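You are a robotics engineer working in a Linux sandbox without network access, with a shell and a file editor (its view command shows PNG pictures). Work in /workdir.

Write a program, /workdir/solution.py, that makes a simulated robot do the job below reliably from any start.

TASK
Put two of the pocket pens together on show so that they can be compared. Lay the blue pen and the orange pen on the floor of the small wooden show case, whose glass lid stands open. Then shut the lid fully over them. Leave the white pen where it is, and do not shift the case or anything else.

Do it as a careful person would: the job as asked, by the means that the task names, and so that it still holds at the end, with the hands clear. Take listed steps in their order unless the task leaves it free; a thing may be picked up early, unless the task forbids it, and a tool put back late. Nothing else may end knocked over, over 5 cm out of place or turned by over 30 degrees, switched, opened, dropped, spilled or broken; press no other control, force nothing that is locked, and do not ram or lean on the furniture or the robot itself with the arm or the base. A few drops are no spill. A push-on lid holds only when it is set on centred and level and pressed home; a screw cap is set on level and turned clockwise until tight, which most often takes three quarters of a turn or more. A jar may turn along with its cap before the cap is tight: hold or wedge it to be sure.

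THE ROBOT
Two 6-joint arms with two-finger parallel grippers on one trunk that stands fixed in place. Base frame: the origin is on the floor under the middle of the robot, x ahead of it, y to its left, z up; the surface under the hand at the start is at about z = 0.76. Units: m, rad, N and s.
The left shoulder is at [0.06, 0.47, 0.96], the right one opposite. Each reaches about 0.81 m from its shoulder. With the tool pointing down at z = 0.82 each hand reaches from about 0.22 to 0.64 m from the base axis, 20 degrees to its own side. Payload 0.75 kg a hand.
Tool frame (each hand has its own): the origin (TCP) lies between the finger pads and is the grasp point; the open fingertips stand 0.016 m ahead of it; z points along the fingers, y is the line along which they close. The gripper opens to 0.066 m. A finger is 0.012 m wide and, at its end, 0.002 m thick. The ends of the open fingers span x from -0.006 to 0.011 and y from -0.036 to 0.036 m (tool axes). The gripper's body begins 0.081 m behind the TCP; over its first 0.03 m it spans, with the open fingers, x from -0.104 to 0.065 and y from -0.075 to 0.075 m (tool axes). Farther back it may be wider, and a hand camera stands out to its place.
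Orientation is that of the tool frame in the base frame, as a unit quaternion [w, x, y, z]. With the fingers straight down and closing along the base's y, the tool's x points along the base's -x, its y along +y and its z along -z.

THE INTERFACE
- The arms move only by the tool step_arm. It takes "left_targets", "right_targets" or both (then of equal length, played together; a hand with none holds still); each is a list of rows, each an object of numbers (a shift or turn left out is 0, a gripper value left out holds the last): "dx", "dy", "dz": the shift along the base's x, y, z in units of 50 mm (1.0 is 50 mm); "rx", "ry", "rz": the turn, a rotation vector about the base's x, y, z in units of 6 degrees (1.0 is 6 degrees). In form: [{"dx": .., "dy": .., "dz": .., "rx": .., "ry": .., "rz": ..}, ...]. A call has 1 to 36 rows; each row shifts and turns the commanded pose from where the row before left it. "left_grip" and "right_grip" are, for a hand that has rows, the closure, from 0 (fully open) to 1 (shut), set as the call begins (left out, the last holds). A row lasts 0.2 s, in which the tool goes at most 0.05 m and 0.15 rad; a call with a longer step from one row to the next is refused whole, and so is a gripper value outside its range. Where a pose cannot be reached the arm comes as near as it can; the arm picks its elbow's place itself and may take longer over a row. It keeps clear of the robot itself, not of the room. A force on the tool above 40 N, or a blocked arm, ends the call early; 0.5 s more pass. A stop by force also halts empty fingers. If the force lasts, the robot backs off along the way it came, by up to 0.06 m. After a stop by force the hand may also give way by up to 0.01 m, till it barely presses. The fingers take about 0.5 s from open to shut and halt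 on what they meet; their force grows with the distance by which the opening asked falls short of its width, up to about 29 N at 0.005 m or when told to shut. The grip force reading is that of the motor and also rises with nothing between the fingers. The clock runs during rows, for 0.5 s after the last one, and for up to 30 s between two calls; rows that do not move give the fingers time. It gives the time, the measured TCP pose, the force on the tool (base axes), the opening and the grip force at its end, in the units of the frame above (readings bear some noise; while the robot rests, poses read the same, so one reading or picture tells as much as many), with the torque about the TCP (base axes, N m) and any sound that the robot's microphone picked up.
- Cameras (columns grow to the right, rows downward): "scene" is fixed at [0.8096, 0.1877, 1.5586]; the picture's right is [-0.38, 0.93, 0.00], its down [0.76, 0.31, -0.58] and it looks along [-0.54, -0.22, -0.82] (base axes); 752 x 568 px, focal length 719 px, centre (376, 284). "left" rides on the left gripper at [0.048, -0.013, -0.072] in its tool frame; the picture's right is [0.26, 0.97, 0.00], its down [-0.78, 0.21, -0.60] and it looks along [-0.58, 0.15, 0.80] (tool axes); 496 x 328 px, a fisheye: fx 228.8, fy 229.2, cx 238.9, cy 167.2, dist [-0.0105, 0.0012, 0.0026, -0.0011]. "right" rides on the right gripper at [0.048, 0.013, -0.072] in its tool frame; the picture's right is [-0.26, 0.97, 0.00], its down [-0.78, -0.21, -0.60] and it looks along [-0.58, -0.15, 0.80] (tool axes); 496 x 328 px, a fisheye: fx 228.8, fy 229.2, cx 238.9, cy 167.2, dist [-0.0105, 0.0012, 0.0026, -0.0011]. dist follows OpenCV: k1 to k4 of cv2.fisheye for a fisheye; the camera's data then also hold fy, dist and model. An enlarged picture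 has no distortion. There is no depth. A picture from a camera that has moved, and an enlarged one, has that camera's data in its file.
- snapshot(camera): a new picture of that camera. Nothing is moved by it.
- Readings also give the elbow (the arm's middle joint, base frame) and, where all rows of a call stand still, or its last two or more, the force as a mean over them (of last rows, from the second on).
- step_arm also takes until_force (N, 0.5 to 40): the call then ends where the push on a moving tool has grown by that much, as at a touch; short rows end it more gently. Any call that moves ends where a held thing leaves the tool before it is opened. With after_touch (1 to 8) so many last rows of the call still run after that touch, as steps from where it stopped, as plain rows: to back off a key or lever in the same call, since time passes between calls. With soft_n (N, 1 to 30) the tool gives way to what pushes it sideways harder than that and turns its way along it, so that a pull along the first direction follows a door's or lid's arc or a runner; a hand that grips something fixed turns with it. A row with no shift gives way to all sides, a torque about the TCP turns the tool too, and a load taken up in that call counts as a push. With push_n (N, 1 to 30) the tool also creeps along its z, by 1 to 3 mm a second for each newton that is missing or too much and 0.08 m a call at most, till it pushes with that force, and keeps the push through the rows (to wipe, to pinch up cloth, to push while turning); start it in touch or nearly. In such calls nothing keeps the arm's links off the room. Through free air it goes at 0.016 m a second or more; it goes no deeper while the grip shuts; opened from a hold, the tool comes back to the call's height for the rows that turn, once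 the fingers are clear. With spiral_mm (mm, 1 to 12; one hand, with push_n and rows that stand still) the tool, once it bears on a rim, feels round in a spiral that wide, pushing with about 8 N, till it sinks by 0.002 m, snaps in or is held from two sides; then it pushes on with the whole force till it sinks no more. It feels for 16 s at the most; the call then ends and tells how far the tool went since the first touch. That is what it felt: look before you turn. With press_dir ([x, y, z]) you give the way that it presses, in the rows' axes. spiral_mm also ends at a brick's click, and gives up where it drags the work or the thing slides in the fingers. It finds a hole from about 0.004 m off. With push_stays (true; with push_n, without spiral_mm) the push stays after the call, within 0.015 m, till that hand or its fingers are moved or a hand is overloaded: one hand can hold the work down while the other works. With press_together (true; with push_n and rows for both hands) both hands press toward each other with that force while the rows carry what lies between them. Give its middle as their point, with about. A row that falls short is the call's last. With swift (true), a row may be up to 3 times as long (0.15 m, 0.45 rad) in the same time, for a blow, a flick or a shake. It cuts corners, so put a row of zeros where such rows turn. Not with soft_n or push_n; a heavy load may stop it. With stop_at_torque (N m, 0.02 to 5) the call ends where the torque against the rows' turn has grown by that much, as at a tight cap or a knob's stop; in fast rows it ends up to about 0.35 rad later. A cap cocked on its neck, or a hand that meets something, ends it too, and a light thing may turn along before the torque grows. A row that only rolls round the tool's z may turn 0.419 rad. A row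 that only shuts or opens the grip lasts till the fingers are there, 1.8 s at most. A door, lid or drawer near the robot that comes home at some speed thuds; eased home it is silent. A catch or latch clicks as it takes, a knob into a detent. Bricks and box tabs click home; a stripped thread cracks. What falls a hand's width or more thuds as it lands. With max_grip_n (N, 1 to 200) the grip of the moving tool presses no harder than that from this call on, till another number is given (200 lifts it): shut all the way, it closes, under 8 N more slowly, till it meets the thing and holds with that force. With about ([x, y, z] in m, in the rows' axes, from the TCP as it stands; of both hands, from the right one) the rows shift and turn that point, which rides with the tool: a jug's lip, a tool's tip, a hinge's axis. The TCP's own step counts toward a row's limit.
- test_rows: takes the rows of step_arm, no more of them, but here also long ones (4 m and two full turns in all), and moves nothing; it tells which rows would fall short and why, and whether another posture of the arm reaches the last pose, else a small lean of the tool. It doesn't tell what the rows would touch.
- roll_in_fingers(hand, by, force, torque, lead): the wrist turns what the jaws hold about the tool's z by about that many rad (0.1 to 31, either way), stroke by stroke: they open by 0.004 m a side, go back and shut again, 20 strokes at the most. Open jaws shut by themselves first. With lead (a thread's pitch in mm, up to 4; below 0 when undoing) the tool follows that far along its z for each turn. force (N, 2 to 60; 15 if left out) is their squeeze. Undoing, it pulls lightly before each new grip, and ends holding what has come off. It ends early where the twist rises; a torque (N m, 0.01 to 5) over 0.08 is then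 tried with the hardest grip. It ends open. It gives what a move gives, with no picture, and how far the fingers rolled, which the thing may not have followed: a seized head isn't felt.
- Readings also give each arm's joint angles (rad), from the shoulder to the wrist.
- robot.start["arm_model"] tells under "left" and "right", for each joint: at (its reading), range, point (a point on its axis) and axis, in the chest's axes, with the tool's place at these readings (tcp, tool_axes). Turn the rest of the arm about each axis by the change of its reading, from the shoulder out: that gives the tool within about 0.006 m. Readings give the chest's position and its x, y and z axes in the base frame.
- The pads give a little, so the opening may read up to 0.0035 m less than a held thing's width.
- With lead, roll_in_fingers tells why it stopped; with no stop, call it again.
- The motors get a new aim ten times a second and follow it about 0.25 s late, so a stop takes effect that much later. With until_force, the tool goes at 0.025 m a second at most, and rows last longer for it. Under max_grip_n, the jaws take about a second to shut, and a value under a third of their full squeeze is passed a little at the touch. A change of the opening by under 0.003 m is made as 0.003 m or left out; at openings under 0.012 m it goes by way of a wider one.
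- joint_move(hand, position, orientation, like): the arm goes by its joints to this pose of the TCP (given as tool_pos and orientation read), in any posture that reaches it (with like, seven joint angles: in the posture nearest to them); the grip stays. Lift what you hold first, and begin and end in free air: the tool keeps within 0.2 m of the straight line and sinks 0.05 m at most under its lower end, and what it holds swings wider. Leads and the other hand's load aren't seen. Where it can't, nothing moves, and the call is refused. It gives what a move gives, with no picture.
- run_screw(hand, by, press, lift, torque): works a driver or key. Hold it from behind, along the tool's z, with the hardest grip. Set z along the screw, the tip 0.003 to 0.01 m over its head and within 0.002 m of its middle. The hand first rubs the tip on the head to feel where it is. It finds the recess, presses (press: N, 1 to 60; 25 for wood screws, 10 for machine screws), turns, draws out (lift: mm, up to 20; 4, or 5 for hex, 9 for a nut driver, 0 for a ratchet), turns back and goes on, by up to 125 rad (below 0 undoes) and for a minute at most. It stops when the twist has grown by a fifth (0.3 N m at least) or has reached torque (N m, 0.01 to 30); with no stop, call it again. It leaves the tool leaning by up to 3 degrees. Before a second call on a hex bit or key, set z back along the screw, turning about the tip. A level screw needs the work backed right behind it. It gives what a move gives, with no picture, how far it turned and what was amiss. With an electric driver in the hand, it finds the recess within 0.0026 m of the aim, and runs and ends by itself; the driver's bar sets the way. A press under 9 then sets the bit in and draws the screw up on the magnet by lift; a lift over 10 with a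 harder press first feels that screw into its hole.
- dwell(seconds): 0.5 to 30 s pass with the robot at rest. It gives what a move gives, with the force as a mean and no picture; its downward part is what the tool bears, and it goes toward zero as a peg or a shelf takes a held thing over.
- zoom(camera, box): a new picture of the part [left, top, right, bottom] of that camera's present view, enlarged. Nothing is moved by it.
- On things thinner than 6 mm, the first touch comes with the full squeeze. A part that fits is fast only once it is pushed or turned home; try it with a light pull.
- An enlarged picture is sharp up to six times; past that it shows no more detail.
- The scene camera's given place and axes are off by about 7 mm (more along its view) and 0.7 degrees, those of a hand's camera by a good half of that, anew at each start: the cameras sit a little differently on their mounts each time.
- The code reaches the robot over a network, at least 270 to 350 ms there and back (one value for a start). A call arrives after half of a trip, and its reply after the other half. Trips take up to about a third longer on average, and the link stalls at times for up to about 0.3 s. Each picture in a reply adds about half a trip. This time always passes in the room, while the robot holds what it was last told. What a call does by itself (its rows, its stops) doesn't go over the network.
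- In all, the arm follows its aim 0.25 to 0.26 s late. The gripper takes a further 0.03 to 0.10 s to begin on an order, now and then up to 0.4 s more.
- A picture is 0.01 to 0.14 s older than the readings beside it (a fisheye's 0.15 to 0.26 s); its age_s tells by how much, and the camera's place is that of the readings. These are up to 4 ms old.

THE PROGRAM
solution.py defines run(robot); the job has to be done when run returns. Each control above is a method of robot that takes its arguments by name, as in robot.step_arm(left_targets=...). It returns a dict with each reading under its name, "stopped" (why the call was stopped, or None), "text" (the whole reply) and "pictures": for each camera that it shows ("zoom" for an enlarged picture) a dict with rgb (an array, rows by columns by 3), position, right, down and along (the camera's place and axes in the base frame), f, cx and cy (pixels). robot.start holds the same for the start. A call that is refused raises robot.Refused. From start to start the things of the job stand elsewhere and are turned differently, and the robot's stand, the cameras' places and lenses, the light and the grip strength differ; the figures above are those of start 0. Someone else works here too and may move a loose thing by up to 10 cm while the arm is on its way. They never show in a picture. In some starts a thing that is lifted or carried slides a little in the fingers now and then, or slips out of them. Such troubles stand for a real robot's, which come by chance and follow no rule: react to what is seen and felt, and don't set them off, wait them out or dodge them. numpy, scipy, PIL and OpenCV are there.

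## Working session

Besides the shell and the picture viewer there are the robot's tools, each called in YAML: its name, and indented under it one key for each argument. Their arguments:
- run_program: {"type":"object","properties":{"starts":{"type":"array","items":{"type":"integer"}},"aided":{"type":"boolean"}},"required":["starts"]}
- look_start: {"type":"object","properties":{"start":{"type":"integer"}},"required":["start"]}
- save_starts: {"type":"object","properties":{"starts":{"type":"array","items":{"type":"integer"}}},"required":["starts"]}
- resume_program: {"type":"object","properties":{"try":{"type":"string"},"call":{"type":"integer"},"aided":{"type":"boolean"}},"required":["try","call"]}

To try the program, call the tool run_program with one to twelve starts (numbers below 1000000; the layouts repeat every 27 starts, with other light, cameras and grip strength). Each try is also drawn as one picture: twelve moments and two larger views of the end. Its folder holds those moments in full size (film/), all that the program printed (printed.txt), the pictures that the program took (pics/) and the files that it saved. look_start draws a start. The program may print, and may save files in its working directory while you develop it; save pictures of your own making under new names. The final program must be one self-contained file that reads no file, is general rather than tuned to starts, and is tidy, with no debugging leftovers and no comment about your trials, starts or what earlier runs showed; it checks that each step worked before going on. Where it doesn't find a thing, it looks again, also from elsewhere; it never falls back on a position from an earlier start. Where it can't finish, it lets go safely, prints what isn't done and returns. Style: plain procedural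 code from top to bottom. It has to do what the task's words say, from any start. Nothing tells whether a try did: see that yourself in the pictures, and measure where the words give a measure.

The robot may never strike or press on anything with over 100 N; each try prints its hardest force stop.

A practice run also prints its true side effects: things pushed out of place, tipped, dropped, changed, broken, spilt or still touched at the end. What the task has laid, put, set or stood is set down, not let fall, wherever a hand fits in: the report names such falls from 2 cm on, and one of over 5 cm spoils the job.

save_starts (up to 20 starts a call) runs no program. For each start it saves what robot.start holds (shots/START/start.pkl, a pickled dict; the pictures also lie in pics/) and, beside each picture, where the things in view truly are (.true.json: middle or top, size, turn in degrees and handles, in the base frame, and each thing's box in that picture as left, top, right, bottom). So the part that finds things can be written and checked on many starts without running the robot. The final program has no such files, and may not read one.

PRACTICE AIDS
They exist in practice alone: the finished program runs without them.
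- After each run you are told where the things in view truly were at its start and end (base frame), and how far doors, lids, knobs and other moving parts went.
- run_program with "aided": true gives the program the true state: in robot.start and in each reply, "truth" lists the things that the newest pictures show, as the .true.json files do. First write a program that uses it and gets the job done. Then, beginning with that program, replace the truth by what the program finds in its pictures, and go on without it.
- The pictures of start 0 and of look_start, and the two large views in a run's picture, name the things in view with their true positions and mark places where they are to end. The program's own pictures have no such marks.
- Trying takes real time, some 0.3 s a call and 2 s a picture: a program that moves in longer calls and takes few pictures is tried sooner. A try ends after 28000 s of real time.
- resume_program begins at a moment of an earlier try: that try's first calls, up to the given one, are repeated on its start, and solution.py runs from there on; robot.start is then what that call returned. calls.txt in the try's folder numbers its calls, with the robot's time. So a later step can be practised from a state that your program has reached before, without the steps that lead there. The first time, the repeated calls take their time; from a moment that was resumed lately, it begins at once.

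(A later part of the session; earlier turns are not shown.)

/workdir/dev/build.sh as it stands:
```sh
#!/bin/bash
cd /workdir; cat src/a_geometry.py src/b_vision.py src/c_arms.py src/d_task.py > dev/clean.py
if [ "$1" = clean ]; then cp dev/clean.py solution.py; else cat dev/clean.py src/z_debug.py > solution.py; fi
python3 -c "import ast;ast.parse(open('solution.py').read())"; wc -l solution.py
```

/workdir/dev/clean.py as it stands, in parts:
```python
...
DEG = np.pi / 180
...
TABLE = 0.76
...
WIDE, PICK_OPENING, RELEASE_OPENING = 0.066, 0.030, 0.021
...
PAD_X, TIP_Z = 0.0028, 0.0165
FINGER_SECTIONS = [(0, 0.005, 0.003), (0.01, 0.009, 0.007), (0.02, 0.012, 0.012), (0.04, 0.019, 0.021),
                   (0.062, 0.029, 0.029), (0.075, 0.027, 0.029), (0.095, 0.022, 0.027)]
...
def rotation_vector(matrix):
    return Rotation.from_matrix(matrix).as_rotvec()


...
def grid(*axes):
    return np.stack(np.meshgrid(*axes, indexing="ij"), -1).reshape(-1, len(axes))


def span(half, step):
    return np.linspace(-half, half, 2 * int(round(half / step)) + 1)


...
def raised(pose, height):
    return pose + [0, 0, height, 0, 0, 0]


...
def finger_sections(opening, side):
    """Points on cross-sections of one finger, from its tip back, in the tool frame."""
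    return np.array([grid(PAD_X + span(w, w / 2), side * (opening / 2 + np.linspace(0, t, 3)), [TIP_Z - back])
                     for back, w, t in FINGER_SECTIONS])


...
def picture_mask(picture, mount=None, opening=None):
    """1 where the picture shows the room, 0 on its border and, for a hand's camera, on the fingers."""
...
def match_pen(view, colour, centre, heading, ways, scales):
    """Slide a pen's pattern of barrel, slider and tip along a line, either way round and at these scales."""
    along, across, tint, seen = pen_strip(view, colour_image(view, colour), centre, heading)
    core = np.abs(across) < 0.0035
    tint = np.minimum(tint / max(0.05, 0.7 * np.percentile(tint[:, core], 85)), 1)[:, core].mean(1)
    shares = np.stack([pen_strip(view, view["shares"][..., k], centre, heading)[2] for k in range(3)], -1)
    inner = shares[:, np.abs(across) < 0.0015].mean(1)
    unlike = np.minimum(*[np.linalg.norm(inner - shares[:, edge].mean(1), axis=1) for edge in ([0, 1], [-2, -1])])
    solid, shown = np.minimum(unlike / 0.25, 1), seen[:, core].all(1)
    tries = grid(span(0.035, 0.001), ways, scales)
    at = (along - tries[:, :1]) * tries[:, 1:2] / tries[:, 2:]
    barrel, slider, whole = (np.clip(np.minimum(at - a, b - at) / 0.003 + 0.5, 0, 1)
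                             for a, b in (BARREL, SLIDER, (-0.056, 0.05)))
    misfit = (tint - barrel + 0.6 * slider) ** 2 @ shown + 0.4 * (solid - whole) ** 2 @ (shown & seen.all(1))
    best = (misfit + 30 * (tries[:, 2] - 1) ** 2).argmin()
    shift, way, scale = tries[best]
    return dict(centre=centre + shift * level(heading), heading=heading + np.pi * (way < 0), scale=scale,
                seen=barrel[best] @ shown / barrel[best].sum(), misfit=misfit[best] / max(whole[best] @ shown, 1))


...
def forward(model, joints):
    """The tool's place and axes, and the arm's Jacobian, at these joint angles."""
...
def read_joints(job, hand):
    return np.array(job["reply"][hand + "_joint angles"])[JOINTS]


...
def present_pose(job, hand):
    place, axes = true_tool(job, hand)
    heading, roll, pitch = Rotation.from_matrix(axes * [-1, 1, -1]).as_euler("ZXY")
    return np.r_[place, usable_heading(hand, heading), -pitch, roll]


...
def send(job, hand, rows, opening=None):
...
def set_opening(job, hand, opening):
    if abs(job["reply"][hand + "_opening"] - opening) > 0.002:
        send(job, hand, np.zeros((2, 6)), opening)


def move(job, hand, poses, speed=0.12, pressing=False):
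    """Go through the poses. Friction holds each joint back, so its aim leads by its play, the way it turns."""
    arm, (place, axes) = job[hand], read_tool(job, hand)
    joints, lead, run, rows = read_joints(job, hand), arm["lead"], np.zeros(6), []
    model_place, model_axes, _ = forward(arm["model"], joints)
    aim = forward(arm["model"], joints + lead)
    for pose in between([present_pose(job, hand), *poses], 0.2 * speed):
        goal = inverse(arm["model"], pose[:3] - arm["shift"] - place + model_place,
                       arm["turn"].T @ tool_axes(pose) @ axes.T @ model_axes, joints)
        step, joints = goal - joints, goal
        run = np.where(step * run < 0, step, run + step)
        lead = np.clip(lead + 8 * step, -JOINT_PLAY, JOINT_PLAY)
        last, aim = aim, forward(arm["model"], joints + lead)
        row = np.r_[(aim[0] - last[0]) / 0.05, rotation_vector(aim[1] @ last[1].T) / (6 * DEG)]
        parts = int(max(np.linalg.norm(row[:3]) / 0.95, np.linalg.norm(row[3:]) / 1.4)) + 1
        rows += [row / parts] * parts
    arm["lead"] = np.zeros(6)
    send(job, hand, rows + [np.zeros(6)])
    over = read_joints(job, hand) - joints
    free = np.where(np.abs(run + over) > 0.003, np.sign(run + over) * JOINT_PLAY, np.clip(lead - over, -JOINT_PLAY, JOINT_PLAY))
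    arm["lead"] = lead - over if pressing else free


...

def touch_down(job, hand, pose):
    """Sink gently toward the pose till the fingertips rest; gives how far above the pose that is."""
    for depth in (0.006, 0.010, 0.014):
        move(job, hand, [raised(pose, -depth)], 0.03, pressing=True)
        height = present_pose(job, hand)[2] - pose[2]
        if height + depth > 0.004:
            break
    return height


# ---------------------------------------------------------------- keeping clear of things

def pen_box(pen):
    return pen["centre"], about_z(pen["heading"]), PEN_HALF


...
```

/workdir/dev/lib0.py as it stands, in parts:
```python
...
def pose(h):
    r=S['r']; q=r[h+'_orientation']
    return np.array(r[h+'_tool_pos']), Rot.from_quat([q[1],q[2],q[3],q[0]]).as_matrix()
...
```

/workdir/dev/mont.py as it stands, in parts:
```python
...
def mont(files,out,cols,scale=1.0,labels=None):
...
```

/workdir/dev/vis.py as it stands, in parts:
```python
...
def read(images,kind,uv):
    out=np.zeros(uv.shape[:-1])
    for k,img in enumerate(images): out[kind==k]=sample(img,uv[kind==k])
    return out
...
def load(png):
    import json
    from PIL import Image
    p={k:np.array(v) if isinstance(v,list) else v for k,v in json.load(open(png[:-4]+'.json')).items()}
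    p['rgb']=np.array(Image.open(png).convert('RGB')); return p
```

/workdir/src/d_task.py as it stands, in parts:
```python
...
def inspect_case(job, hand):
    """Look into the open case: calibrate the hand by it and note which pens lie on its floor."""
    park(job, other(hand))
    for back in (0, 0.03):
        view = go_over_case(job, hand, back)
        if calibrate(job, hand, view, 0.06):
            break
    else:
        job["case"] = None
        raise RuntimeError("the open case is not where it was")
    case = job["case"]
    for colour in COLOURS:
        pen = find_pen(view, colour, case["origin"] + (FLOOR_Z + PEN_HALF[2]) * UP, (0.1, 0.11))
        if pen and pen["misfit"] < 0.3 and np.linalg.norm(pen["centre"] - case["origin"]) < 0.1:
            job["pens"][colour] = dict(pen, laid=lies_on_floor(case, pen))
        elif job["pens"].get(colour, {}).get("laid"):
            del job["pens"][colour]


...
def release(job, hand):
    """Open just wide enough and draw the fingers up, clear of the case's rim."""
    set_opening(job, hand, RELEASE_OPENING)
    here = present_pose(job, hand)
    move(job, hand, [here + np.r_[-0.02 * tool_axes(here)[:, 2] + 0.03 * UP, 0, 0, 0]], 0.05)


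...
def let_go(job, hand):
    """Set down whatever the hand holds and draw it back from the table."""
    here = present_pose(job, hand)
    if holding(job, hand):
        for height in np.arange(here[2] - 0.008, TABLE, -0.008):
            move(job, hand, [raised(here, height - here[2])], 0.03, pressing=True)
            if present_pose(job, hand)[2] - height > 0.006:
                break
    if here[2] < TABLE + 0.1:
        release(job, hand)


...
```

```bash
cd /workdir; head -90 runs/006_start2/dbg.txt | cut -c1-230
cat > dev/mv.py <<'E'
import pickle,sys,numpy as np,cv2
sys.path.insert(0,'dev'); from mont import mont
exec(open('dev/clean.py').read())
V=pickle.load(open(sys.argv[1]+'/views.pkl','rb')); ids=[int(a) for a in sys.argv[4:]] or range(len(V)); ims=[];lab=[]
for i in ids:
    d=V[i]; v=d['view']; im=v['rgb'].copy()
    e=cv2.morphologyEx(v['mask'].astype(np.uint8),cv2.MORPH_GRADIENT,np.ones((2,2),np.uint8))>0; im[e]=(im[e]*.5+[0,100,0]).astype(np.uint8)
    ims.append(im); lab.append(f"{i} {d['hand'][0]} {d['tag'][0]}")
mont(ims,'dev/m1.png',int(sys.argv[2]),float(sys.argv[3]),lab)
E
python3 dev/mv.py runs/006_start2 3 1 0 1 2 3 4 5 6 7 8 9 10 11
```

```text
   2.5   move l 2 [ 320.  370. 1020.] [0. 0. 0.] err [-2.1 -0.6  2.8] [-0.   0.1 -0.3] F [12.0, -5.3, 2.8] op 0.066  
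   5.1   move r 2 [ 320. -370. 1020.] [0. 0. 0.] err [-1.8 -0.8  2.7] [-0.1  0.1  0.3] F [12.0, 6.2, 1.8] op 0.066  
   5.1 find blue [-39.  141.4   5.5] 24 {'scale': 0.98, 'seen': 1.0, 'misfit': 0.06, 'contrast': 0.19} true [-42. 140.   5.  24.   0.]
   5.1 find orange [ 104.7 -205.3    5.5] 306 {'scale': 0.94, 'seen': 1.0, 'misfit': 0.14, 'contrast': 0.15} true [ 102. -205.    5.  -54.    0.]
   5.1 plan left blue 24.7 [-155.9   15.     0. ] 0.01
   5.1 plan right blue 7.8 [24.1 22.  20. ] 0.025
  12.4   move l 1 [341.8  75.3 875. ] [-89.3  10.   10. ] err [ 1.6  4.2 -5.8] [-0.1 -0.2 -1.3] F [-8.1, 12.2, 1.8] op 0.066  
  12.4 view 0 left ['go_over_case', 'inspect_case'] mount 58 [-4.8  2.6  1.4]
  12.4 calibrate True [-13.9   4.5   1.4] [-1.2 -0.7  0.6]
  12.4 find blue None
  12.4 find orange [ -7.  -72.5  11.1] 185 {'scale': 1.06, 'seen': 1.0, 'misfit': 0.33, 'contrast': 0.07} true [ 102. -205.    5.  -54.    0.]
  12.4 plan left blue 24.7 [-155.9   15.     0. ] 0.01
  12.4 plan right blue 7.6 [24.1 22.  20. ] 0.025
  12.4 plan left blue 24.7 [-155.9   15.     0. ] 0.01
  17.3   move l 1 [377.2 198.9 845.5] [-155.9   15.     0. ] err [-2.1 -0.8  1.4] [ 0.1  1.7 -0.6] F [-13.4, 8.3, 1.1] op 0.066  
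  17.3 view 1 left ['look_for_pen', 'pick_up'] mount 58 [-4.8  2.6  1.4]
  17.3 find blue [-44.4 137.4   5.5] 25 {'scale': 1.04, 'seen': 1.0, 'misfit': 0.09, 'contrast': 0.26} true [-42. 140.   5.  24.   0.]
  17.3 find white [-16.4 239.4   5.5] 0 {} true [ -2. 240.   5.   0.   0.]
  17.3 plan left blue 24.7 [-155.2   15.     0. ] 0.01
  22.2   move l 1 [332.4 177.4 799.9] [-155.2   15.     0. ] err [-1.2  0.6  0.7] [0.2 0.1 0.1] F [2.4, -1.1, 5.1] op 0.03  
  22.2 view 2 left ['look_for_pen', 'pick_up'] mount 58 [-4.8  2.6  1.4]
  22.2 find blue [-43.8 139.2   5.5] 25 {'scale': 1.04, 'seen': 1.0, 'misfit': 0.04, 'contrast': 0.27} true [-42. 140.   5.  24.   0.]
  24.9   move l 1 [331.8 178.6 771.9] [-155.2   15.     0. ] err [ 0.3 -0.4  8.3] [-0.4 -0.2  0.5] F [-2.5, 3.1, 22.2] op 0.0299  
  24.9 touch 2.3
  24.9 STOPPED stopped in row 1 (left hand): the force on the tool passed its limit at 40 N (the readings are from after the stop); the commanded pose is now the measured one
  26.0 PRINT Trying again: the left arm was stopped: stopped in row 1 (left hand): the force on the tool passed its limit at 40 N (the readings are from after the stop); the commanded pose is now the measured one
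  28.1   move l 1 [337.  180.5 829.7] [-155.6   14.8    0.5] err [ 4.4 -4.5 11.4] [-0.4 -0.4  0.8] F [0.1, -1.2, -8.9] op 0.0225  
  28.1 plan left blue 24.7 [-155.2   15.     0. ] 0.01
  28.1 plan right blue 6.8 [24.8 22.  20. ] 0.025
  31.6   move l 2 [341.8  75.3 875. ] [-89.3  10.   10. ] err [1.9 0.2 0.5] [-0.6 -2.2  0.5] F [-8.9, 13.8, -0.1] op 0.0225  
  33.9 view 3 left ['go_over_case', 'inspect_case'] mount 58 [-4.8  2.6  1.4]
  33.9 calibrate True [-15.3   4.8   1.8] [-1.1 -1.1  0.8]
  33.9 find blue None
  33.9 find orange [ -9.  -72.1  11.1] 186 {'scale': 1.06, 'seen': 1.0, 'misfit': 0.29, 'contrast': 0.08} true [ 102. -205.    5.  -54.    0.]
  33.9 plan left blue 24.7 [-155.2   15.     0. ] 0.01
  33.9 plan right blue 6.7 [24.8 22.  20. ] 0.025
  33.9 plan left blue 24.7 [-155.2   15.     0. ] 0.01
  38.8   move l 1 [372.2 197.3 845.5] [-155.2   15.     0. ] err [-0.8 -1.1  2.8] [ 0.5  2.  -0.3] F [-14.0, 8.3, 0.9] op 0.0657  
  38.8 view 4 left ['look_for_pen', 'pick_up'] mount 58 [-4.8  2.6  1.4]
  38.8 find blue [-45.2 137.6   5.5] 25 {'scale': 1.02, 'seen': 1.0, 'misfit': 0.08, 'contrast': 0.25} true [-42. 140.   5.  24.   0.]
  38.8 find white [-17.2 239.6   5.5] 0 {} true [ -2. 240.   5.   0.   0.]
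  38.8 plan left blue 24.8 [-154.7   15.     0. ] 0.01
  43.6   move l 1 [331.6 177.6 799.9] [-154.7   15.     0. ] err [-1.2  0.4  2.1] [0.1 0.  0. ] F [3.6, -0.7, 5.4] op 0.0296  
  44.9   move l 1 [331.6 177.6 799.9] [-154.7   15.     0. ] err [ 0.5  0.  -0.2] [-0.1 -0.3  0.2] F [-10.0, 6.2, 4.1] op 0.0296  
  44.9 view 5 left ['look_for_pen', 'pick_up'] mount 58 [-4.8  2.6  1.4]
  44.9 find blue [-44.5 139.8   5.5] 25 {'scale': 1.04, 'seen': 1.0, 'misfit': 0.05, 'contrast': 0.26} true [-42. 140.   5.  24.   0.]
  47.6   move l 1 [330.9 179.2 771.9] [-154.8   15.     0. ] err [0.4 1.5 8.6] [0.1 0.1 0.4] F [-2.0, 2.4, 18.1] op 0.0289  
  47.6 touch 2.6
  49.1 grip 0.0109 32.8
  49.1 picked {'lean': np.float64(0.26595865713538136), 'offset': np.float64(0.011291830551052122), 'tip': np.float64(-1.0)}
  51.0   move l 1 [331.6 180.7 818.5] [-154.5   15.2    0.4] err [-1.7  0.7 -2.4] [-0.1 -0.  -0.6] F [-0.3, 0.3, -9.5] op 0.0109  
  52.3   move l 1 [331.6 180.7 818.5] [-154.5   15.2    0.4] err [2.6 0.8 0.5] [ 0.3 -0.1  0.5] F [1.5, -2.4, -8.1] op 0.0109  
  52.3 view 6 left ['check_hold', 'lay_in_case'] mount 58 [-4.8  2.6  1.4]
  52.3 hold {'lean': 0.266, 'offset': 0.0063, 'tip': -1.0} est [-39.1 142.8  46.6] true [-39. 142.  45.  26.   1.]
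  57.1   move l 2 [380.7  43.4 817.6] [-89.3  15.2  25. ] err [-0.7  1.3 -2.9] [-0.6 -2.4  0.2] F [-7.7, 13.7, 3.5] op 0.0109  
  58.4   move l 1 [380.7  43.4 817.6] [-89.3  15.2  25. ] err [ 0.2  1.3 -3.8] [-0.3 -0.1 -0.5] F [10.5, -15.2, -6.5] op 0.0109  
  59.8   move l 1 [380.7  43.4 817.6] [-89.3  15.2  25. ] err [-0.3 -0.   0.3] [-0.1  0.1  0.2] F [4.1, -3.5, -8.4] op 0.0109  
  59.8 view 7 left ['check_hold', 'lay_in_case'] mount 58 [-4.8  2.6  1.4]
  59.8 hold {'lean': 0.266, 'offset': 0.0073, 'tip': -1.0} est [18.4  0.1 46.7] true [18. -3. 47. 90. 23.]
  62.8   move l 1 [380.7  44.4 779.2] [-89.3  15.2  25. ] err [0.1 0.6 6.8] [0.3 0.5 0.7] F [-3.3, 3.9, 9.4] op 0.0109  
  62.8 touch 0.8
  62.8 view 8 left ['check_hold', 'lay_in_case'] mount 58 [-4.8  2.6  1.4]
  62.8 hold {'lean': 0.266, 'offset': 0.0073, 'tip': -1.0} est [18.9  1.6 14.9] true [18. -1. 14. 90. 23.]
  68.3   move l 1 [374.3  50.1 835.3] [-88.8  16.2  26.1] err [-3.7  0.3 -2.9] [ 0.  -0.8 -0.5] F [7.4, -11.4, -7.9] op 0.0209  
  70.0   move l 1 [341.8  75.3 875. ] [-89.3  10.   10. ] err [ 1.2 -2.4  1.6] [0.2 0.4 0.1] F [-0.7, -2.5, -8.9] op 0.0209  
  72.3 view 9 left ['go_over_case', 'inspect_case'] mount 58 [-4.8  2.6  1.4]
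  72.3 calibrate True [-14.9   4.4   1.6] [-1.1 -1.4  0.9]
  72.3 find blue [20.3  0.1 11.1] 92 {'scale': 1.04, 'seen': 1.0, 'misfit': 0.06, 'contrast': 0.22} true [22. -1. 11. 90.  0.]
  72.3 find orange [-13.  -72.5  11.1] 186 {'scale': 1.14, 'seen': 1.0, 'misfit': 0.28, 'contrast': 0.07} true [ 103. -205.    5.  -54.    0.]
  72.3 plan left orange 14.1 [  6.2  15.  -10. ] 0.01
  72.3 plan right orange 18.3 [ 6.2 15.   0. ] 0.01
  78.9   move l 2 [ 320.  370. 1020.] [0. 0. 0.] err [ 0.2 -1.  10.4] [0.2 0.2 1.8] F [12.1, -6.0, 2.2] op 0.0659  
  83.5   move r 1 [342.8  -4.7 875. ] [ 90.7  10.  -10. ] err [  0.6  -1.1 -13. ] [ 0.4 -0.6  1.1] F [-9.5, -14.8, 1.9] op 0.066  
  84.7   move r 1 [342.8  -4.7 875. ] [ 90.7  10.  -10. ] err [-0.3 -1.3 -6. ] [ 0.  -0.8  0.3] F [11.2, 17.8, -6.0] op 0.066  
  84.7 view 10 right ['go_over_case', 'inspect_case'] mount 58 [-1.5  0.2  0.5]
  84.7 calibrate True [-8.2  3.  -2. ] [-1.8 -0.2  3.8]
  84.7 find blue [20.4  2.  11.1] 90 {'scale': 1.02, 'seen': 1.0, 'misfit': 0.04, 'contrast': 0.23} true [22. -1. 11. 90.  0.]
  84.7 find orange [ 12.  -68.8  11.1] 1 {'scale': 1.2, 'seen': 1.0, 'misfit': 0.19, 'contrast': 0.07} true [ 103. -205.    5.  -54.    0.]
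  84.7 plan left orange 16.0 [ 1.2 22.   0. ] 0.025
  84.7 plan right orange 18.1 [ 1.2 22.   0. ] 0.025
  84.7 plan right orange 18.1 [ 1.2 22.   0. ] 0.025
  91.2   move r 1 [301.1 -34.9 848.6] [ 1.2 22.   0. ] err [ 2.1 -0.2  7.5] [-0.9  1.6 -2.5] F [-4.6, -16.3, 0.4] op 0.066  
  91.2 view 11 right ['look_for_pen', 'pick_up'] mount 58 [-1.5  0.2  0.5]
  91.2 find orange None
  91.2 PRINT Trying again: the orange pen is not where it was
  95.6   move r 1 [294.9 -33.8 904.4] [ 0.2 23.6 -2.6] err [-0.4  1.  -5.3] [ 0.2 -0.6 -0.6] F [1.0, 0.4, -9.5] op 0.0209  
  99.5   move r 2 [ 320. -370. 1020.] [0. 0. 0.] err [ 3.2  3.7 11.4] [-0.5  0.1  1.8] F [2.4, 2.0, -9.0] op 0.0209  
 101.0 find orange [ 104.7 -205.3    5.5] 306 {'scale': 0.94, 'seen': 1.0, 'misfit': 0.14, 'contrast': 0.15} true [ 103. -205.    5.  -54.    0.]
 101.0 plan left orange -272.3 [-54.1  30.   10. ] 0.025
 101.0 plan right orange 24.9 [125.9  15.    0. ] 0.01
```

View /workdir/dev/m1.png

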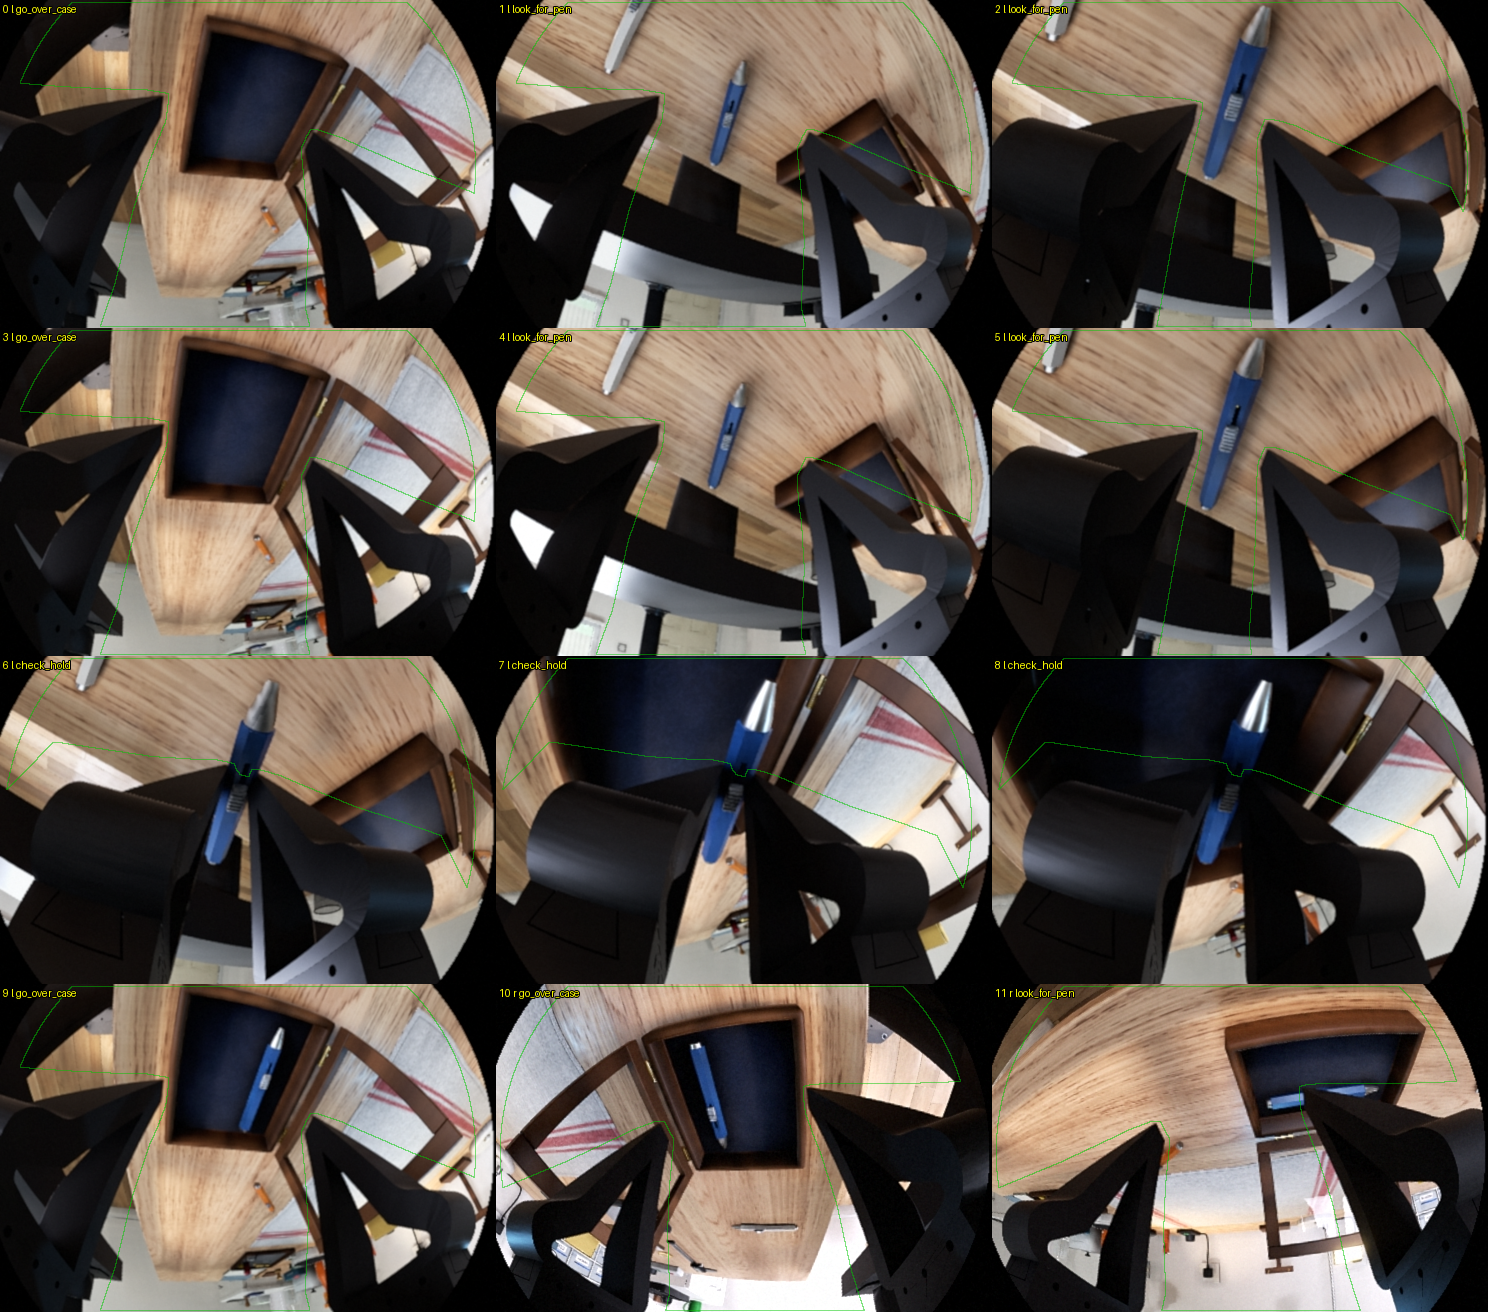

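```bash
cd /workdir; python3 - <<'E'
import re
def sub(f,a,b):
    s=open(f).read(); assert s.count(a)==1,(f,a,s.count(a)); open(f,'w').write(s.replace(a,b))
g='src/a_geometry.py'
s=open(g).read(); a=s.index('FINGER_SECTIONS = '); b=s.index('\n\n\n# ----')
s=s[:a]+'''# A finger's cross-sections: the distance from its tip, its limits in x, and its inner and outer face.
FINGER = [(0, -0.0046, 0.0046, 0, 0.004), (0.01, -0.0085, 0.007, 0.001, 0.008), (0.02, -0.0123, 0.009, 0.0023, 0.012),
          (0.04, -0.02, 0.0131, 0.0046, 0.02), (0.055, -0.027, 0.02, 0.006, 0.03), (0.07, -0.03, 0.022, 0.007, 0.04),
          (0.09, -0.03, 0.022, 0.007, 0.04)]'''+s[b:]
s=s.replace('''grid(PAD_X + span(w, w / 2), side * (opening / 2 + np.linspace(0, t, 3)), [TIP_Z - back])
                     for back, w, t in FINGER_SECTIONS])''','''grid(PAD_X + np.linspace(x0, x1, 5), side * (opening / 2 + np.linspace(y0, y1, 3)), [TIP_Z - back])
                     for back, x0, x1, y0, y1 in FINGER])''')
open(g,'w').write(s)
c='src/c_arms.py'
sub(c,'''def move(job, hand, poses''','''def rows_between(a, b):
    row = np.r_[(b[0] - a[0]) / 0.05, rotation_vector(b[1] @ a[1].T) / (6 * DEG)]
    parts = int(max(np.linalg.norm(row[:3]) / 0.95, np.linalg.norm(row[3:]) / 1.4)) + 1
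    return [row / parts] * parts


def move(job, hand, poses''')
sub(c,'''        row = np.r_[(aim[0] - last[0]) / 0.05, rotation_vector(aim[1] @ last[1].T) / (6 * DEG)]
        parts = int(max(np.linalg.norm(row[:3]) / 0.95, np.linalg.norm(row[3:]) / 1.4)) + 1
        rows += [row / parts] * parts
''','''        rows += rows_between(last, aim)
''')
s=open(c).read(); a=s.index('def touch_down'); b=s.index('# ---------------------------------------------------------------- keeping')
s=s[:a]+'''def touch_down(job, hand, pose):
    """Sink gently toward the pose till the fingertips rest, then stop pressing; gives how far above the pose that is."""
    arm, height = job[hand], present_pose(job, hand)[2] - pose[2]
    for aim in [*np.arange(height - 0.006, 0.002, -0.006)[2:], *np.arange(-0.001, -0.014, -0.003)]:
        move(job, hand, [raised(pose, aim)], 0.03, pressing=True)
        before, height = height, present_pose(job, hand)[2] - pose[2]
        if height - aim > (0.0025 if before - height < 0.0015 else 0.007):
            break
    joints = read_joints(job, hand)
    rows, arm["lead"] = rows_between(forward(arm["model"], joints + arm["lead"]), forward(arm["model"], joints)), np.zeros(6)
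    send(job, hand, rows)
    return height


'''+s[b:]
s=s.replace("for aim in [*np.arange(height - 0.006, 0.002, -0.006)[2:], *np.arange(-0.001, -0.014, -0.003)]:","for aim in [h for h in (0.03, 0.02, 0.01) if h < height - 0.005] + [-0.001, -0.004, -0.007, -0.01, -0.013]:")
open(c,'w').write(s)
d='src/d_task.py'
sub(d,'''    set_opening(job, hand, RELEASE_OPENING)
    here = present_pose(job, hand)
    move(job, hand, [here + np.r_[-0.02''','''    set_opening(job, hand, max(RELEASE_OPENING, job["reply"][hand + "_opening"]))
    here = present_pose(job, hand)
    move(job, hand, [here + np.r_[-0.02''')
sub(d,'''        for height in np.arange(here[2] - 0.008, TABLE, -0.008):
            move(job, hand, [raised(here, height - here[2])], 0.03, pressing=True)
            if present_pose(job, hand)[2] - height > 0.006:
                break
''','''        touch_down(job, hand, raised(here, TABLE + TIP_Z - here[2]))
''')
sub(d,'''if pen and pen["misfit"] < 0.3 and np.linalg''','''if pen and pen["misfit"] < 0.2 and pen["contrast"] > 0.11 and np.linalg''')
E
dev/build.sh
cat > dev/mv.py <<'E'
import pickle,sys,numpy as np,cv2
sys.path.insert(0,'dev'); from mont import mont
exec(open('dev/clean.py').read())
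ims=[];lab=[]
for spec in sys.argv[3:]:
    run,_,ids=spec.partition(':'); V=pickle.load(open(f'runs/{run}/views.pkl','rb'))
    for i in ([int(a) for a in ids.split(',')] if ids else range(len(V))):
        d=V[i]; v=d['view']; im=v['rgb'].copy(); m=picture_mask(v,d['arm']['mount'],d['reply'][d['hand']+'_opening'])
        e=cv2.morphologyEx(m.astype(np.uint8),cv2.MORPH_GRADIENT,np.ones((2,2),np.uint8))>0; im[e]=(im[e]*.5+[0,100,0]).astype(np.uint8)
        ims.append(im); lab.append(f"{run[4:]} {i} {d['hand'][0]} {d['tag'][0]}")
mont(ims,'dev/m1.png',int(sys.argv[1]),float(sys.argv[2]),lab)
E
python3 dev/mv.py 3 1 006_start2:0,2,6,7,10,11
```

```text
1062 solution.py
```

View /workdir/dev/m1.png

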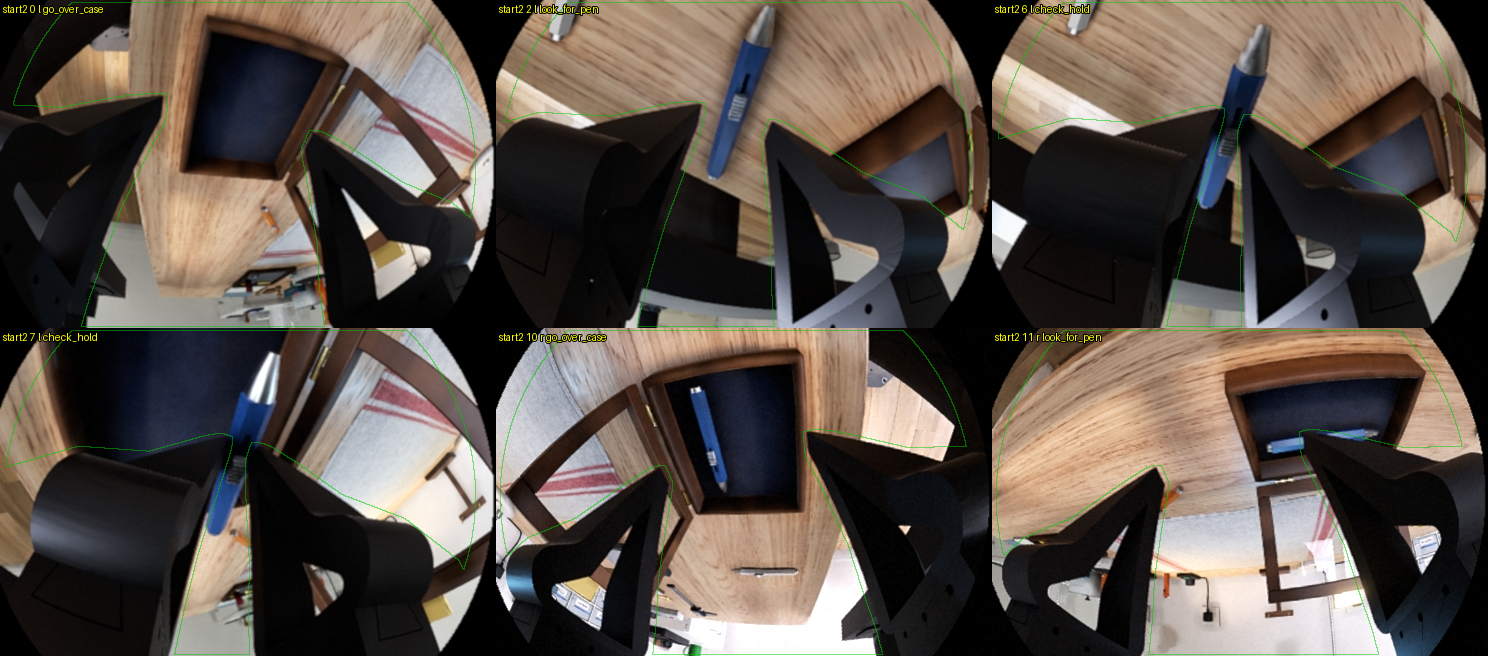

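```bash
cd /workdir; cat > dev/ed.py <<'E'
def sub(f,a,b):
    f='/workdir/src/'+{'g':'a_geometry','v':'b_vision','c':'c_arms','d':'d_task','z':'z_debug'}[f]+'.py'
    s=open(f).read(); assert s.count(a)==1,(f,a,s.count(a)); open(f,'w').write(s.replace(a,b))
def rep(f,a,b,new):
    f='/workdir/src/'+{'g':'a_geometry','v':'b_vision','c':'c_arms','d':'d_task','z':'z_debug'}[f]+'.py'
    s=open(f).read(); i=s.index(a); j=s.index(b,i+1) if b else len(s); open(f,'w').write(s[:i]+new+s[j:])
E
python3 - <<'E'
import sys; sys.path.insert(0,'dev'); from ed import *
sub('v','''    core = np.abs(across) < 0.0035
    tint = np.minimum(tint / max(0.05, 0.7 * np.percentile(tint[:, core], 85)), 1)[:, core].mean(1)
''','''    core = seen & (np.abs(across) < 0.0035)
    tint = np.minimum(tint / max(0.05, 0.7 * np.percentile(tint * core, 96)), 1)
    tint = (tint * core).sum(1) / np.maximum(core.sum(1), 1)
''')
sub('v','seen[:, core].all(1)\n','core.sum(1) >= 3\n')
E
dev/build.sh
```

```text
1063 solution.py
```

run_program:
  starts: [2,0,1]
  aided: true

```text
start 2: the program ran to its end; ended at 153 s after 76 calls; force stops 0; side effects: none; picture: runs/007_start2/film.png
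truly, at the start (base frame, m): blue slider pen middle [0.338, 0.166, 0.765], turned 24.0 degrees; show case floor top [0.38, 0.026, 0.766], turned -90.0 degrees; orange slider pen middle [0.482, -0.179, 0.765], turned -54.0 degrees; show case lid middle [0.451, 0.026, 0.843], turned to 100.0 degrees (shut 0.0, open 100.0); blue pen thumb slider middle [0.348, 0.17, 0.772], slid to 0.0 (shut 0.0, open 0.008); white pen thumb slider middle [0.388, 0.266, 0.772], slid to 0.0 (shut 0.0, open 0.008); white slider pen middle [0.378, 0.266, 0.765], turned 0.0 degrees; orange pen thumb slider middle [0.488, -0.188, 0.772], slid to 0.0 (shut 0.0, open 0.008); show case middle [0.38, 0.026, 0.773], turned -90.0 degrees; tare key middle [0.576, 0.216, 0.777], slid to -0.0 (shut 0.0, open 0.002); scale power key middle [0.58, 0.284, 0.777], slid to -0.0 (shut 0.0, open 0.002); pocket scale middle [0.622, 0.248, 0.769], turned -93.0 degrees; check weight middle [0.645, 0.34, 0.772], turned -90.0 degrees; striped linen tea towel middle [0.741, -0.15, 0.761], its own corners [[0.531, 0.155, 0.761], [0.534, -0.445, 0.761], [0.956, -0.449, 0.761], [0.954, 0.151, 0.762]], 100% lying open; steel setting block middle [0.658, 0.415, 0.765], turned -78.0 degrees
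truly, at the end (base frame, m): blue slider pen middle [0.389, 0.028, 0.772], turned 89.0 degrees; show case floor top [0.38, 0.026, 0.766], turned -90.0 degrees; orange slider pen middle [0.389, 0.037, 0.783], turned -89.0 degrees; show case lid middle [0.38, 0.026, 0.795], turned to 4.7 degrees (shut 0.0, open 100.0); white slider pen middle [0.378, 0.266, 0.765], turned 0.0 degrees; scale power key middle [0.58, 0.284, 0.777], slid to -0.0 (shut 0.0, open 0.002); tare key middle [0.576, 0.216, 0.777], slid to -0.0 (shut 0.0, open 0.002); carabiner gate middle [0.556, -0.53, 0.767], turned to -0.0 degrees (shut 0.0, open 32.0); steel carabiner middle [0.569, -0.529, 0.767], turned -82.0 degrees; digital caliper middle [0.582, 0.491, 0.763], turned -88.0 degrees; capsule cap middle [0.57, -0.597, 0.802], turned -90.0 degrees; pocket scale middle [0.622, 0.248, 0.769], turned -93.0 degrees; check weight middle [0.645, 0.34, 0.772], turned -90.0 degrees; orange pen thumb slider middle [0.39, 0.027, 0.789], slid to 0.0 (shut 0.0, open 0.008); blue pen thumb slider middle [0.383, 0.039, 0.769], slid to 0.0 (shut 0.0, open 0.008); pill capsule middle [0.57, -0.597, 0.782], turned -90.0 degrees
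truly, parts that move: show case lid turns from 0 (shut) to 100 (open) degrees: 100 at the start, 4.7 to 100 on the way, 4.7 at the end; blue pen thumb slider slides from 0 (shut) to 8 (open) mm: 0 at the start, 0 to 0 on the way, 0 at the end; white pen thumb slider slides from 0 (shut) to 8 (open) mm: 0 at the start, 0 to 0 on the way, 0 at the end; orange pen thumb slider slides from 0 (shut) to 8 (open) mm: 0 at the start, 0 to 0.1 on the way, 0 at the end; tare key slides from 0 (shut) to 2 (open) mm: -0 at the start, -0 to -0 on the way, -0 at the end; scale power key slides from 0 (shut) to 2 (open) mm: -0 at the start, -0 to -0 on the way, -0 at the end; caliper slider slides from 0 (shut) to 150 (open) mm: -0 at the start, -0 to -0 on the way, -0 at the end; carabiner gate turns from 0 (shut) to 32 (open) degrees: -0 at the start, -0 to -0 on the way, -0 at the end
Trying again: the hand came down on something in the case
Not done: the lid is not shut

start 0: the program ran to its end; ended at 242 s after 131 calls; force stops 0; side effects: none; picture: runs/007_start0/film.png
truly, at the start (base frame, m): blue slider pen middle [0.48, 0.213, 0.765], turned 6.0 degrees; show case floor top [0.43, -0.06, 0.766], turned -90.0 degrees; orange slider pen middle [0.464, -0.201, 0.765], turned 125.0 degrees; show case lid middle [0.501, -0.06, 0.843], turned to 100.0 degrees (shut 0.0, open 100.0); orange pen thumb slider middle [0.458, -0.192, 0.772], slid to 0.0 (shut 0.0, open 0.008); show case middle [0.43, -0.06, 0.773], turned -90.0 degrees; white slider pen middle [0.428, 0.18, 0.765], turned 0.0 degrees; white pen thumb slider middle [0.438, 0.18, 0.772], slid to 0.0 (shut 0.0, open 0.008); carabiner gate middle [0.606, -0.38, 0.767], turned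 to -0.0 degrees (shut 0.0, open 32.0); steel carabiner middle [0.619, -0.379, 0.767], turned -82.0 degrees; blue pen thumb slider middle [0.49, 0.214, 0.772], slid to 0.0 (shut 0.0, open 0.008); capsule cap middle [0.62, -0.447, 0.802], turned -90.0 degrees; pill capsule middle [0.62, -0.447, 0.782], turned -90.0 degrees; felt tray middle [0.665, -0.432, 0.768], turned -90.0 degrees
truly, at the end (base frame, m): blue slider pen middle [0.425, -0.059, 0.771], turned -90.0 degrees; show case floor top [0.43, -0.06, 0.766], turned -90.0 degrees; orange slider pen middle [0.401, -0.053, 0.772], turned 94.0 degrees; show case lid middle [0.429, -0.06, 0.79], turned to -0.0 degrees (shut 0.0, open 100.0); white pen thumb slider middle [0.438, 0.18, 0.772], slid to 0.0 (shut 0.0, open 0.008); white slider pen middle [0.428, 0.18, 0.765], turned 0.0 degrees; capsule cap middle [0.62, -0.447, 0.802], turned -90.0 degrees; carabiner gate middle [0.606, -0.38, 0.767], turned to -0.0 degrees (shut 0.0, open 32.0); pill capsule middle [0.62, -0.447, 0.782], turned -90.0 degrees; steel carabiner middle [0.619, -0.379, 0.767], turned -82.0 degrees; blue pen thumb slider middle [0.431, -0.069, 0.775], slid to 0.0 (shut 0.0, open 0.008); yellow fob light middle [0.617, -0.489, 0.768], turned -29.0 degrees; show case middle [0.43, -0.06, 0.773], turned -90.0 degrees; felt tray middle [0.665, -0.432, 0.768], turned -90.0 degrees
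truly, parts that move: show case lid turns from 0 (shut) to 100 (open) degrees: 100 at the start, -0 to 100 on the way, -0 at the end; orange pen thumb slider slides from 0 (shut) to 8 (open) mm: 0 at the start, 0 to 0 on the way, 0 at the end; white pen thumb slider slides from 0 (shut) to 8 (open) mm: 0 at the start, 0 to 0 on the way, 0 at the end; carabiner gate turns from 0 (shut) to 32 (open) degrees: -0 at the start, -0 to -0 on the way, -0 at the end; blue pen thumb slider slides from 0 (shut) to 8 (open) mm: 0 at the start, 0 to 0.2 on the way, 0 at the end; lifting lever turns from 0 (shut) to 38 (open) degrees: -0 at the start, -0 to -0 on the way, -0 at the end; turntable platter turns from 0 (shut) to 360 (open) degrees: -0 at the start, -0 to -0 on the way, -0 at the end
Trying again: the hand came down on something in the case
Trying again: the fingers came down on something beside the orange pen
Trying again: the fingers came down on something beside the orange pen
Trying again: the fingers came down on something beside the orange pen
Trying again: the fingers came down on something beside the orange pen
Trying again: the hand came down on something in the case
Both pens lie in the case and its lid is shut.

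start 1: the program ran to its end; ended at 173 s after 94 calls; force stops 0; side effects: none; picture: runs/007_start1/film.png
truly, at the start (base frame, m): blue slider pen middle [0.353, 0.219, 0.765], turned 60.0 degrees; show case floor top [0.33, 0.061, 0.766], turned -90.0 degrees; orange slider pen middle [0.37, -0.157, 0.765], turned 27.0 degrees; show case lid middle [0.401, 0.061, 0.843], turned to 100.0 degrees (shut 0.0, open 100.0); blue pen thumb slider middle [0.358, 0.228, 0.772], slid to 0.0 (shut 0.0, open 0.008); white pen thumb slider middle [0.338, 0.301, 0.772], slid to 0.0 (shut 0.0, open 0.008); white slider pen middle [0.328, 0.301, 0.765], turned 0.0 degrees; orange pen thumb slider middle [0.379, -0.152, 0.772], slid to 0.0 (shut 0.0, open 0.008); show case middle [0.33, 0.061, 0.773], turned -90.0 degrees; carabiner gate middle [0.506, -0.18, 0.767], turned to -0.0 degrees (shut 0.0, open 32.0); capsule cap middle [0.52, -0.247, 0.802], turned -90.0 degrees; steel carabiner middle [0.519, -0.179, 0.767], turned -82.0 degrees; pill capsule middle [0.52, -0.247, 0.782], turned -90.0 degrees; striped linen tea towel middle [0.691, 0.2, 0.761], its own corners [[0.481, 0.505, 0.761], [0.484, -0.095, 0.761], [0.907, -0.099, 0.761], [0.904, 0.501, 0.762]], 100% lying open; yellow fob light middle [0.517, -0.289, 0.768], turned -29.0 degrees; felt tray middle [0.565, -0.232, 0.768], turned -90.0 degrees
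truly, at the end (base frame, m): blue slider pen middle [0.346, 0.049, 0.771], turned 90.0 degrees; show case floor top [0.323, 0.057, 0.766], turned -89.0 degrees; orange slider pen middle [0.318, 0.055, 0.771], turned 91.0 degrees; show case lid middle [0.322, 0.057, 0.79], turned to -0.0 degrees (shut 0.0, open 100.0); white pen thumb slider middle [0.338, 0.301, 0.772], slid to 0.0 (shut 0.0, open 0.008); white slider pen middle [0.328, 0.301, 0.765], turned 0.0 degrees; capsule cap middle [0.52, -0.247, 0.802], turned -90.0 degrees; yellow fob light middle [0.517, -0.289, 0.768], turned -29.0 degrees; pill capsule middle [0.52, -0.247, 0.782], turned -90.0 degrees; carabiner gate middle [0.506, -0.18, 0.767], turned to -0.0 degrees (shut 0.0, open 32.0); test pad middle [0.562, -0.418, 0.764], turned -93.0 degrees; steel carabiner middle [0.519, -0.179, 0.767], turned -82.0 degrees; felt tray middle [0.565, -0.232, 0.768], turned -90.0 degrees; brass whistle middle [0.59, -0.3, 0.769], turned -6.0 degrees; orange pen thumb slider middle [0.323, 0.065, 0.775], slid to 0.0 (shut 0.0, open 0.008); blue pen thumb slider middle [0.346, 0.059, 0.778], slid to 0.0 (shut 0.0, open 0.008)
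truly, parts that move: show case lid turns from 0 (shut) to 100 (open) degrees: 100 at the start, -0 to 100 on the way, -0 at the end; blue pen thumb slider slides from 0 (shut) to 8 (open) mm: 0 at the start, 0 to 0 on the way, 0 at the end; white pen thumb slider slides from 0 (shut) to 8 (open) mm: 0 at the start, 0 to 0 on the way, 0 at the end; orange pen thumb slider slides from 0 (shut) to 8 (open) mm: 0 at the start, 0 to 0 on the way, 0 at the end; carabiner gate turns from 0 (shut) to 32 (open) degrees: -0 at the start, -0 to -0 on the way, -0 at the end; tare key slides from 0 (shut) to 2 (open) mm: -0 at the start, -0 to -0 on the way, -0 at the end
Trying again: the orange pen has moved
Both pens lie in the case and its lid is shut.
```

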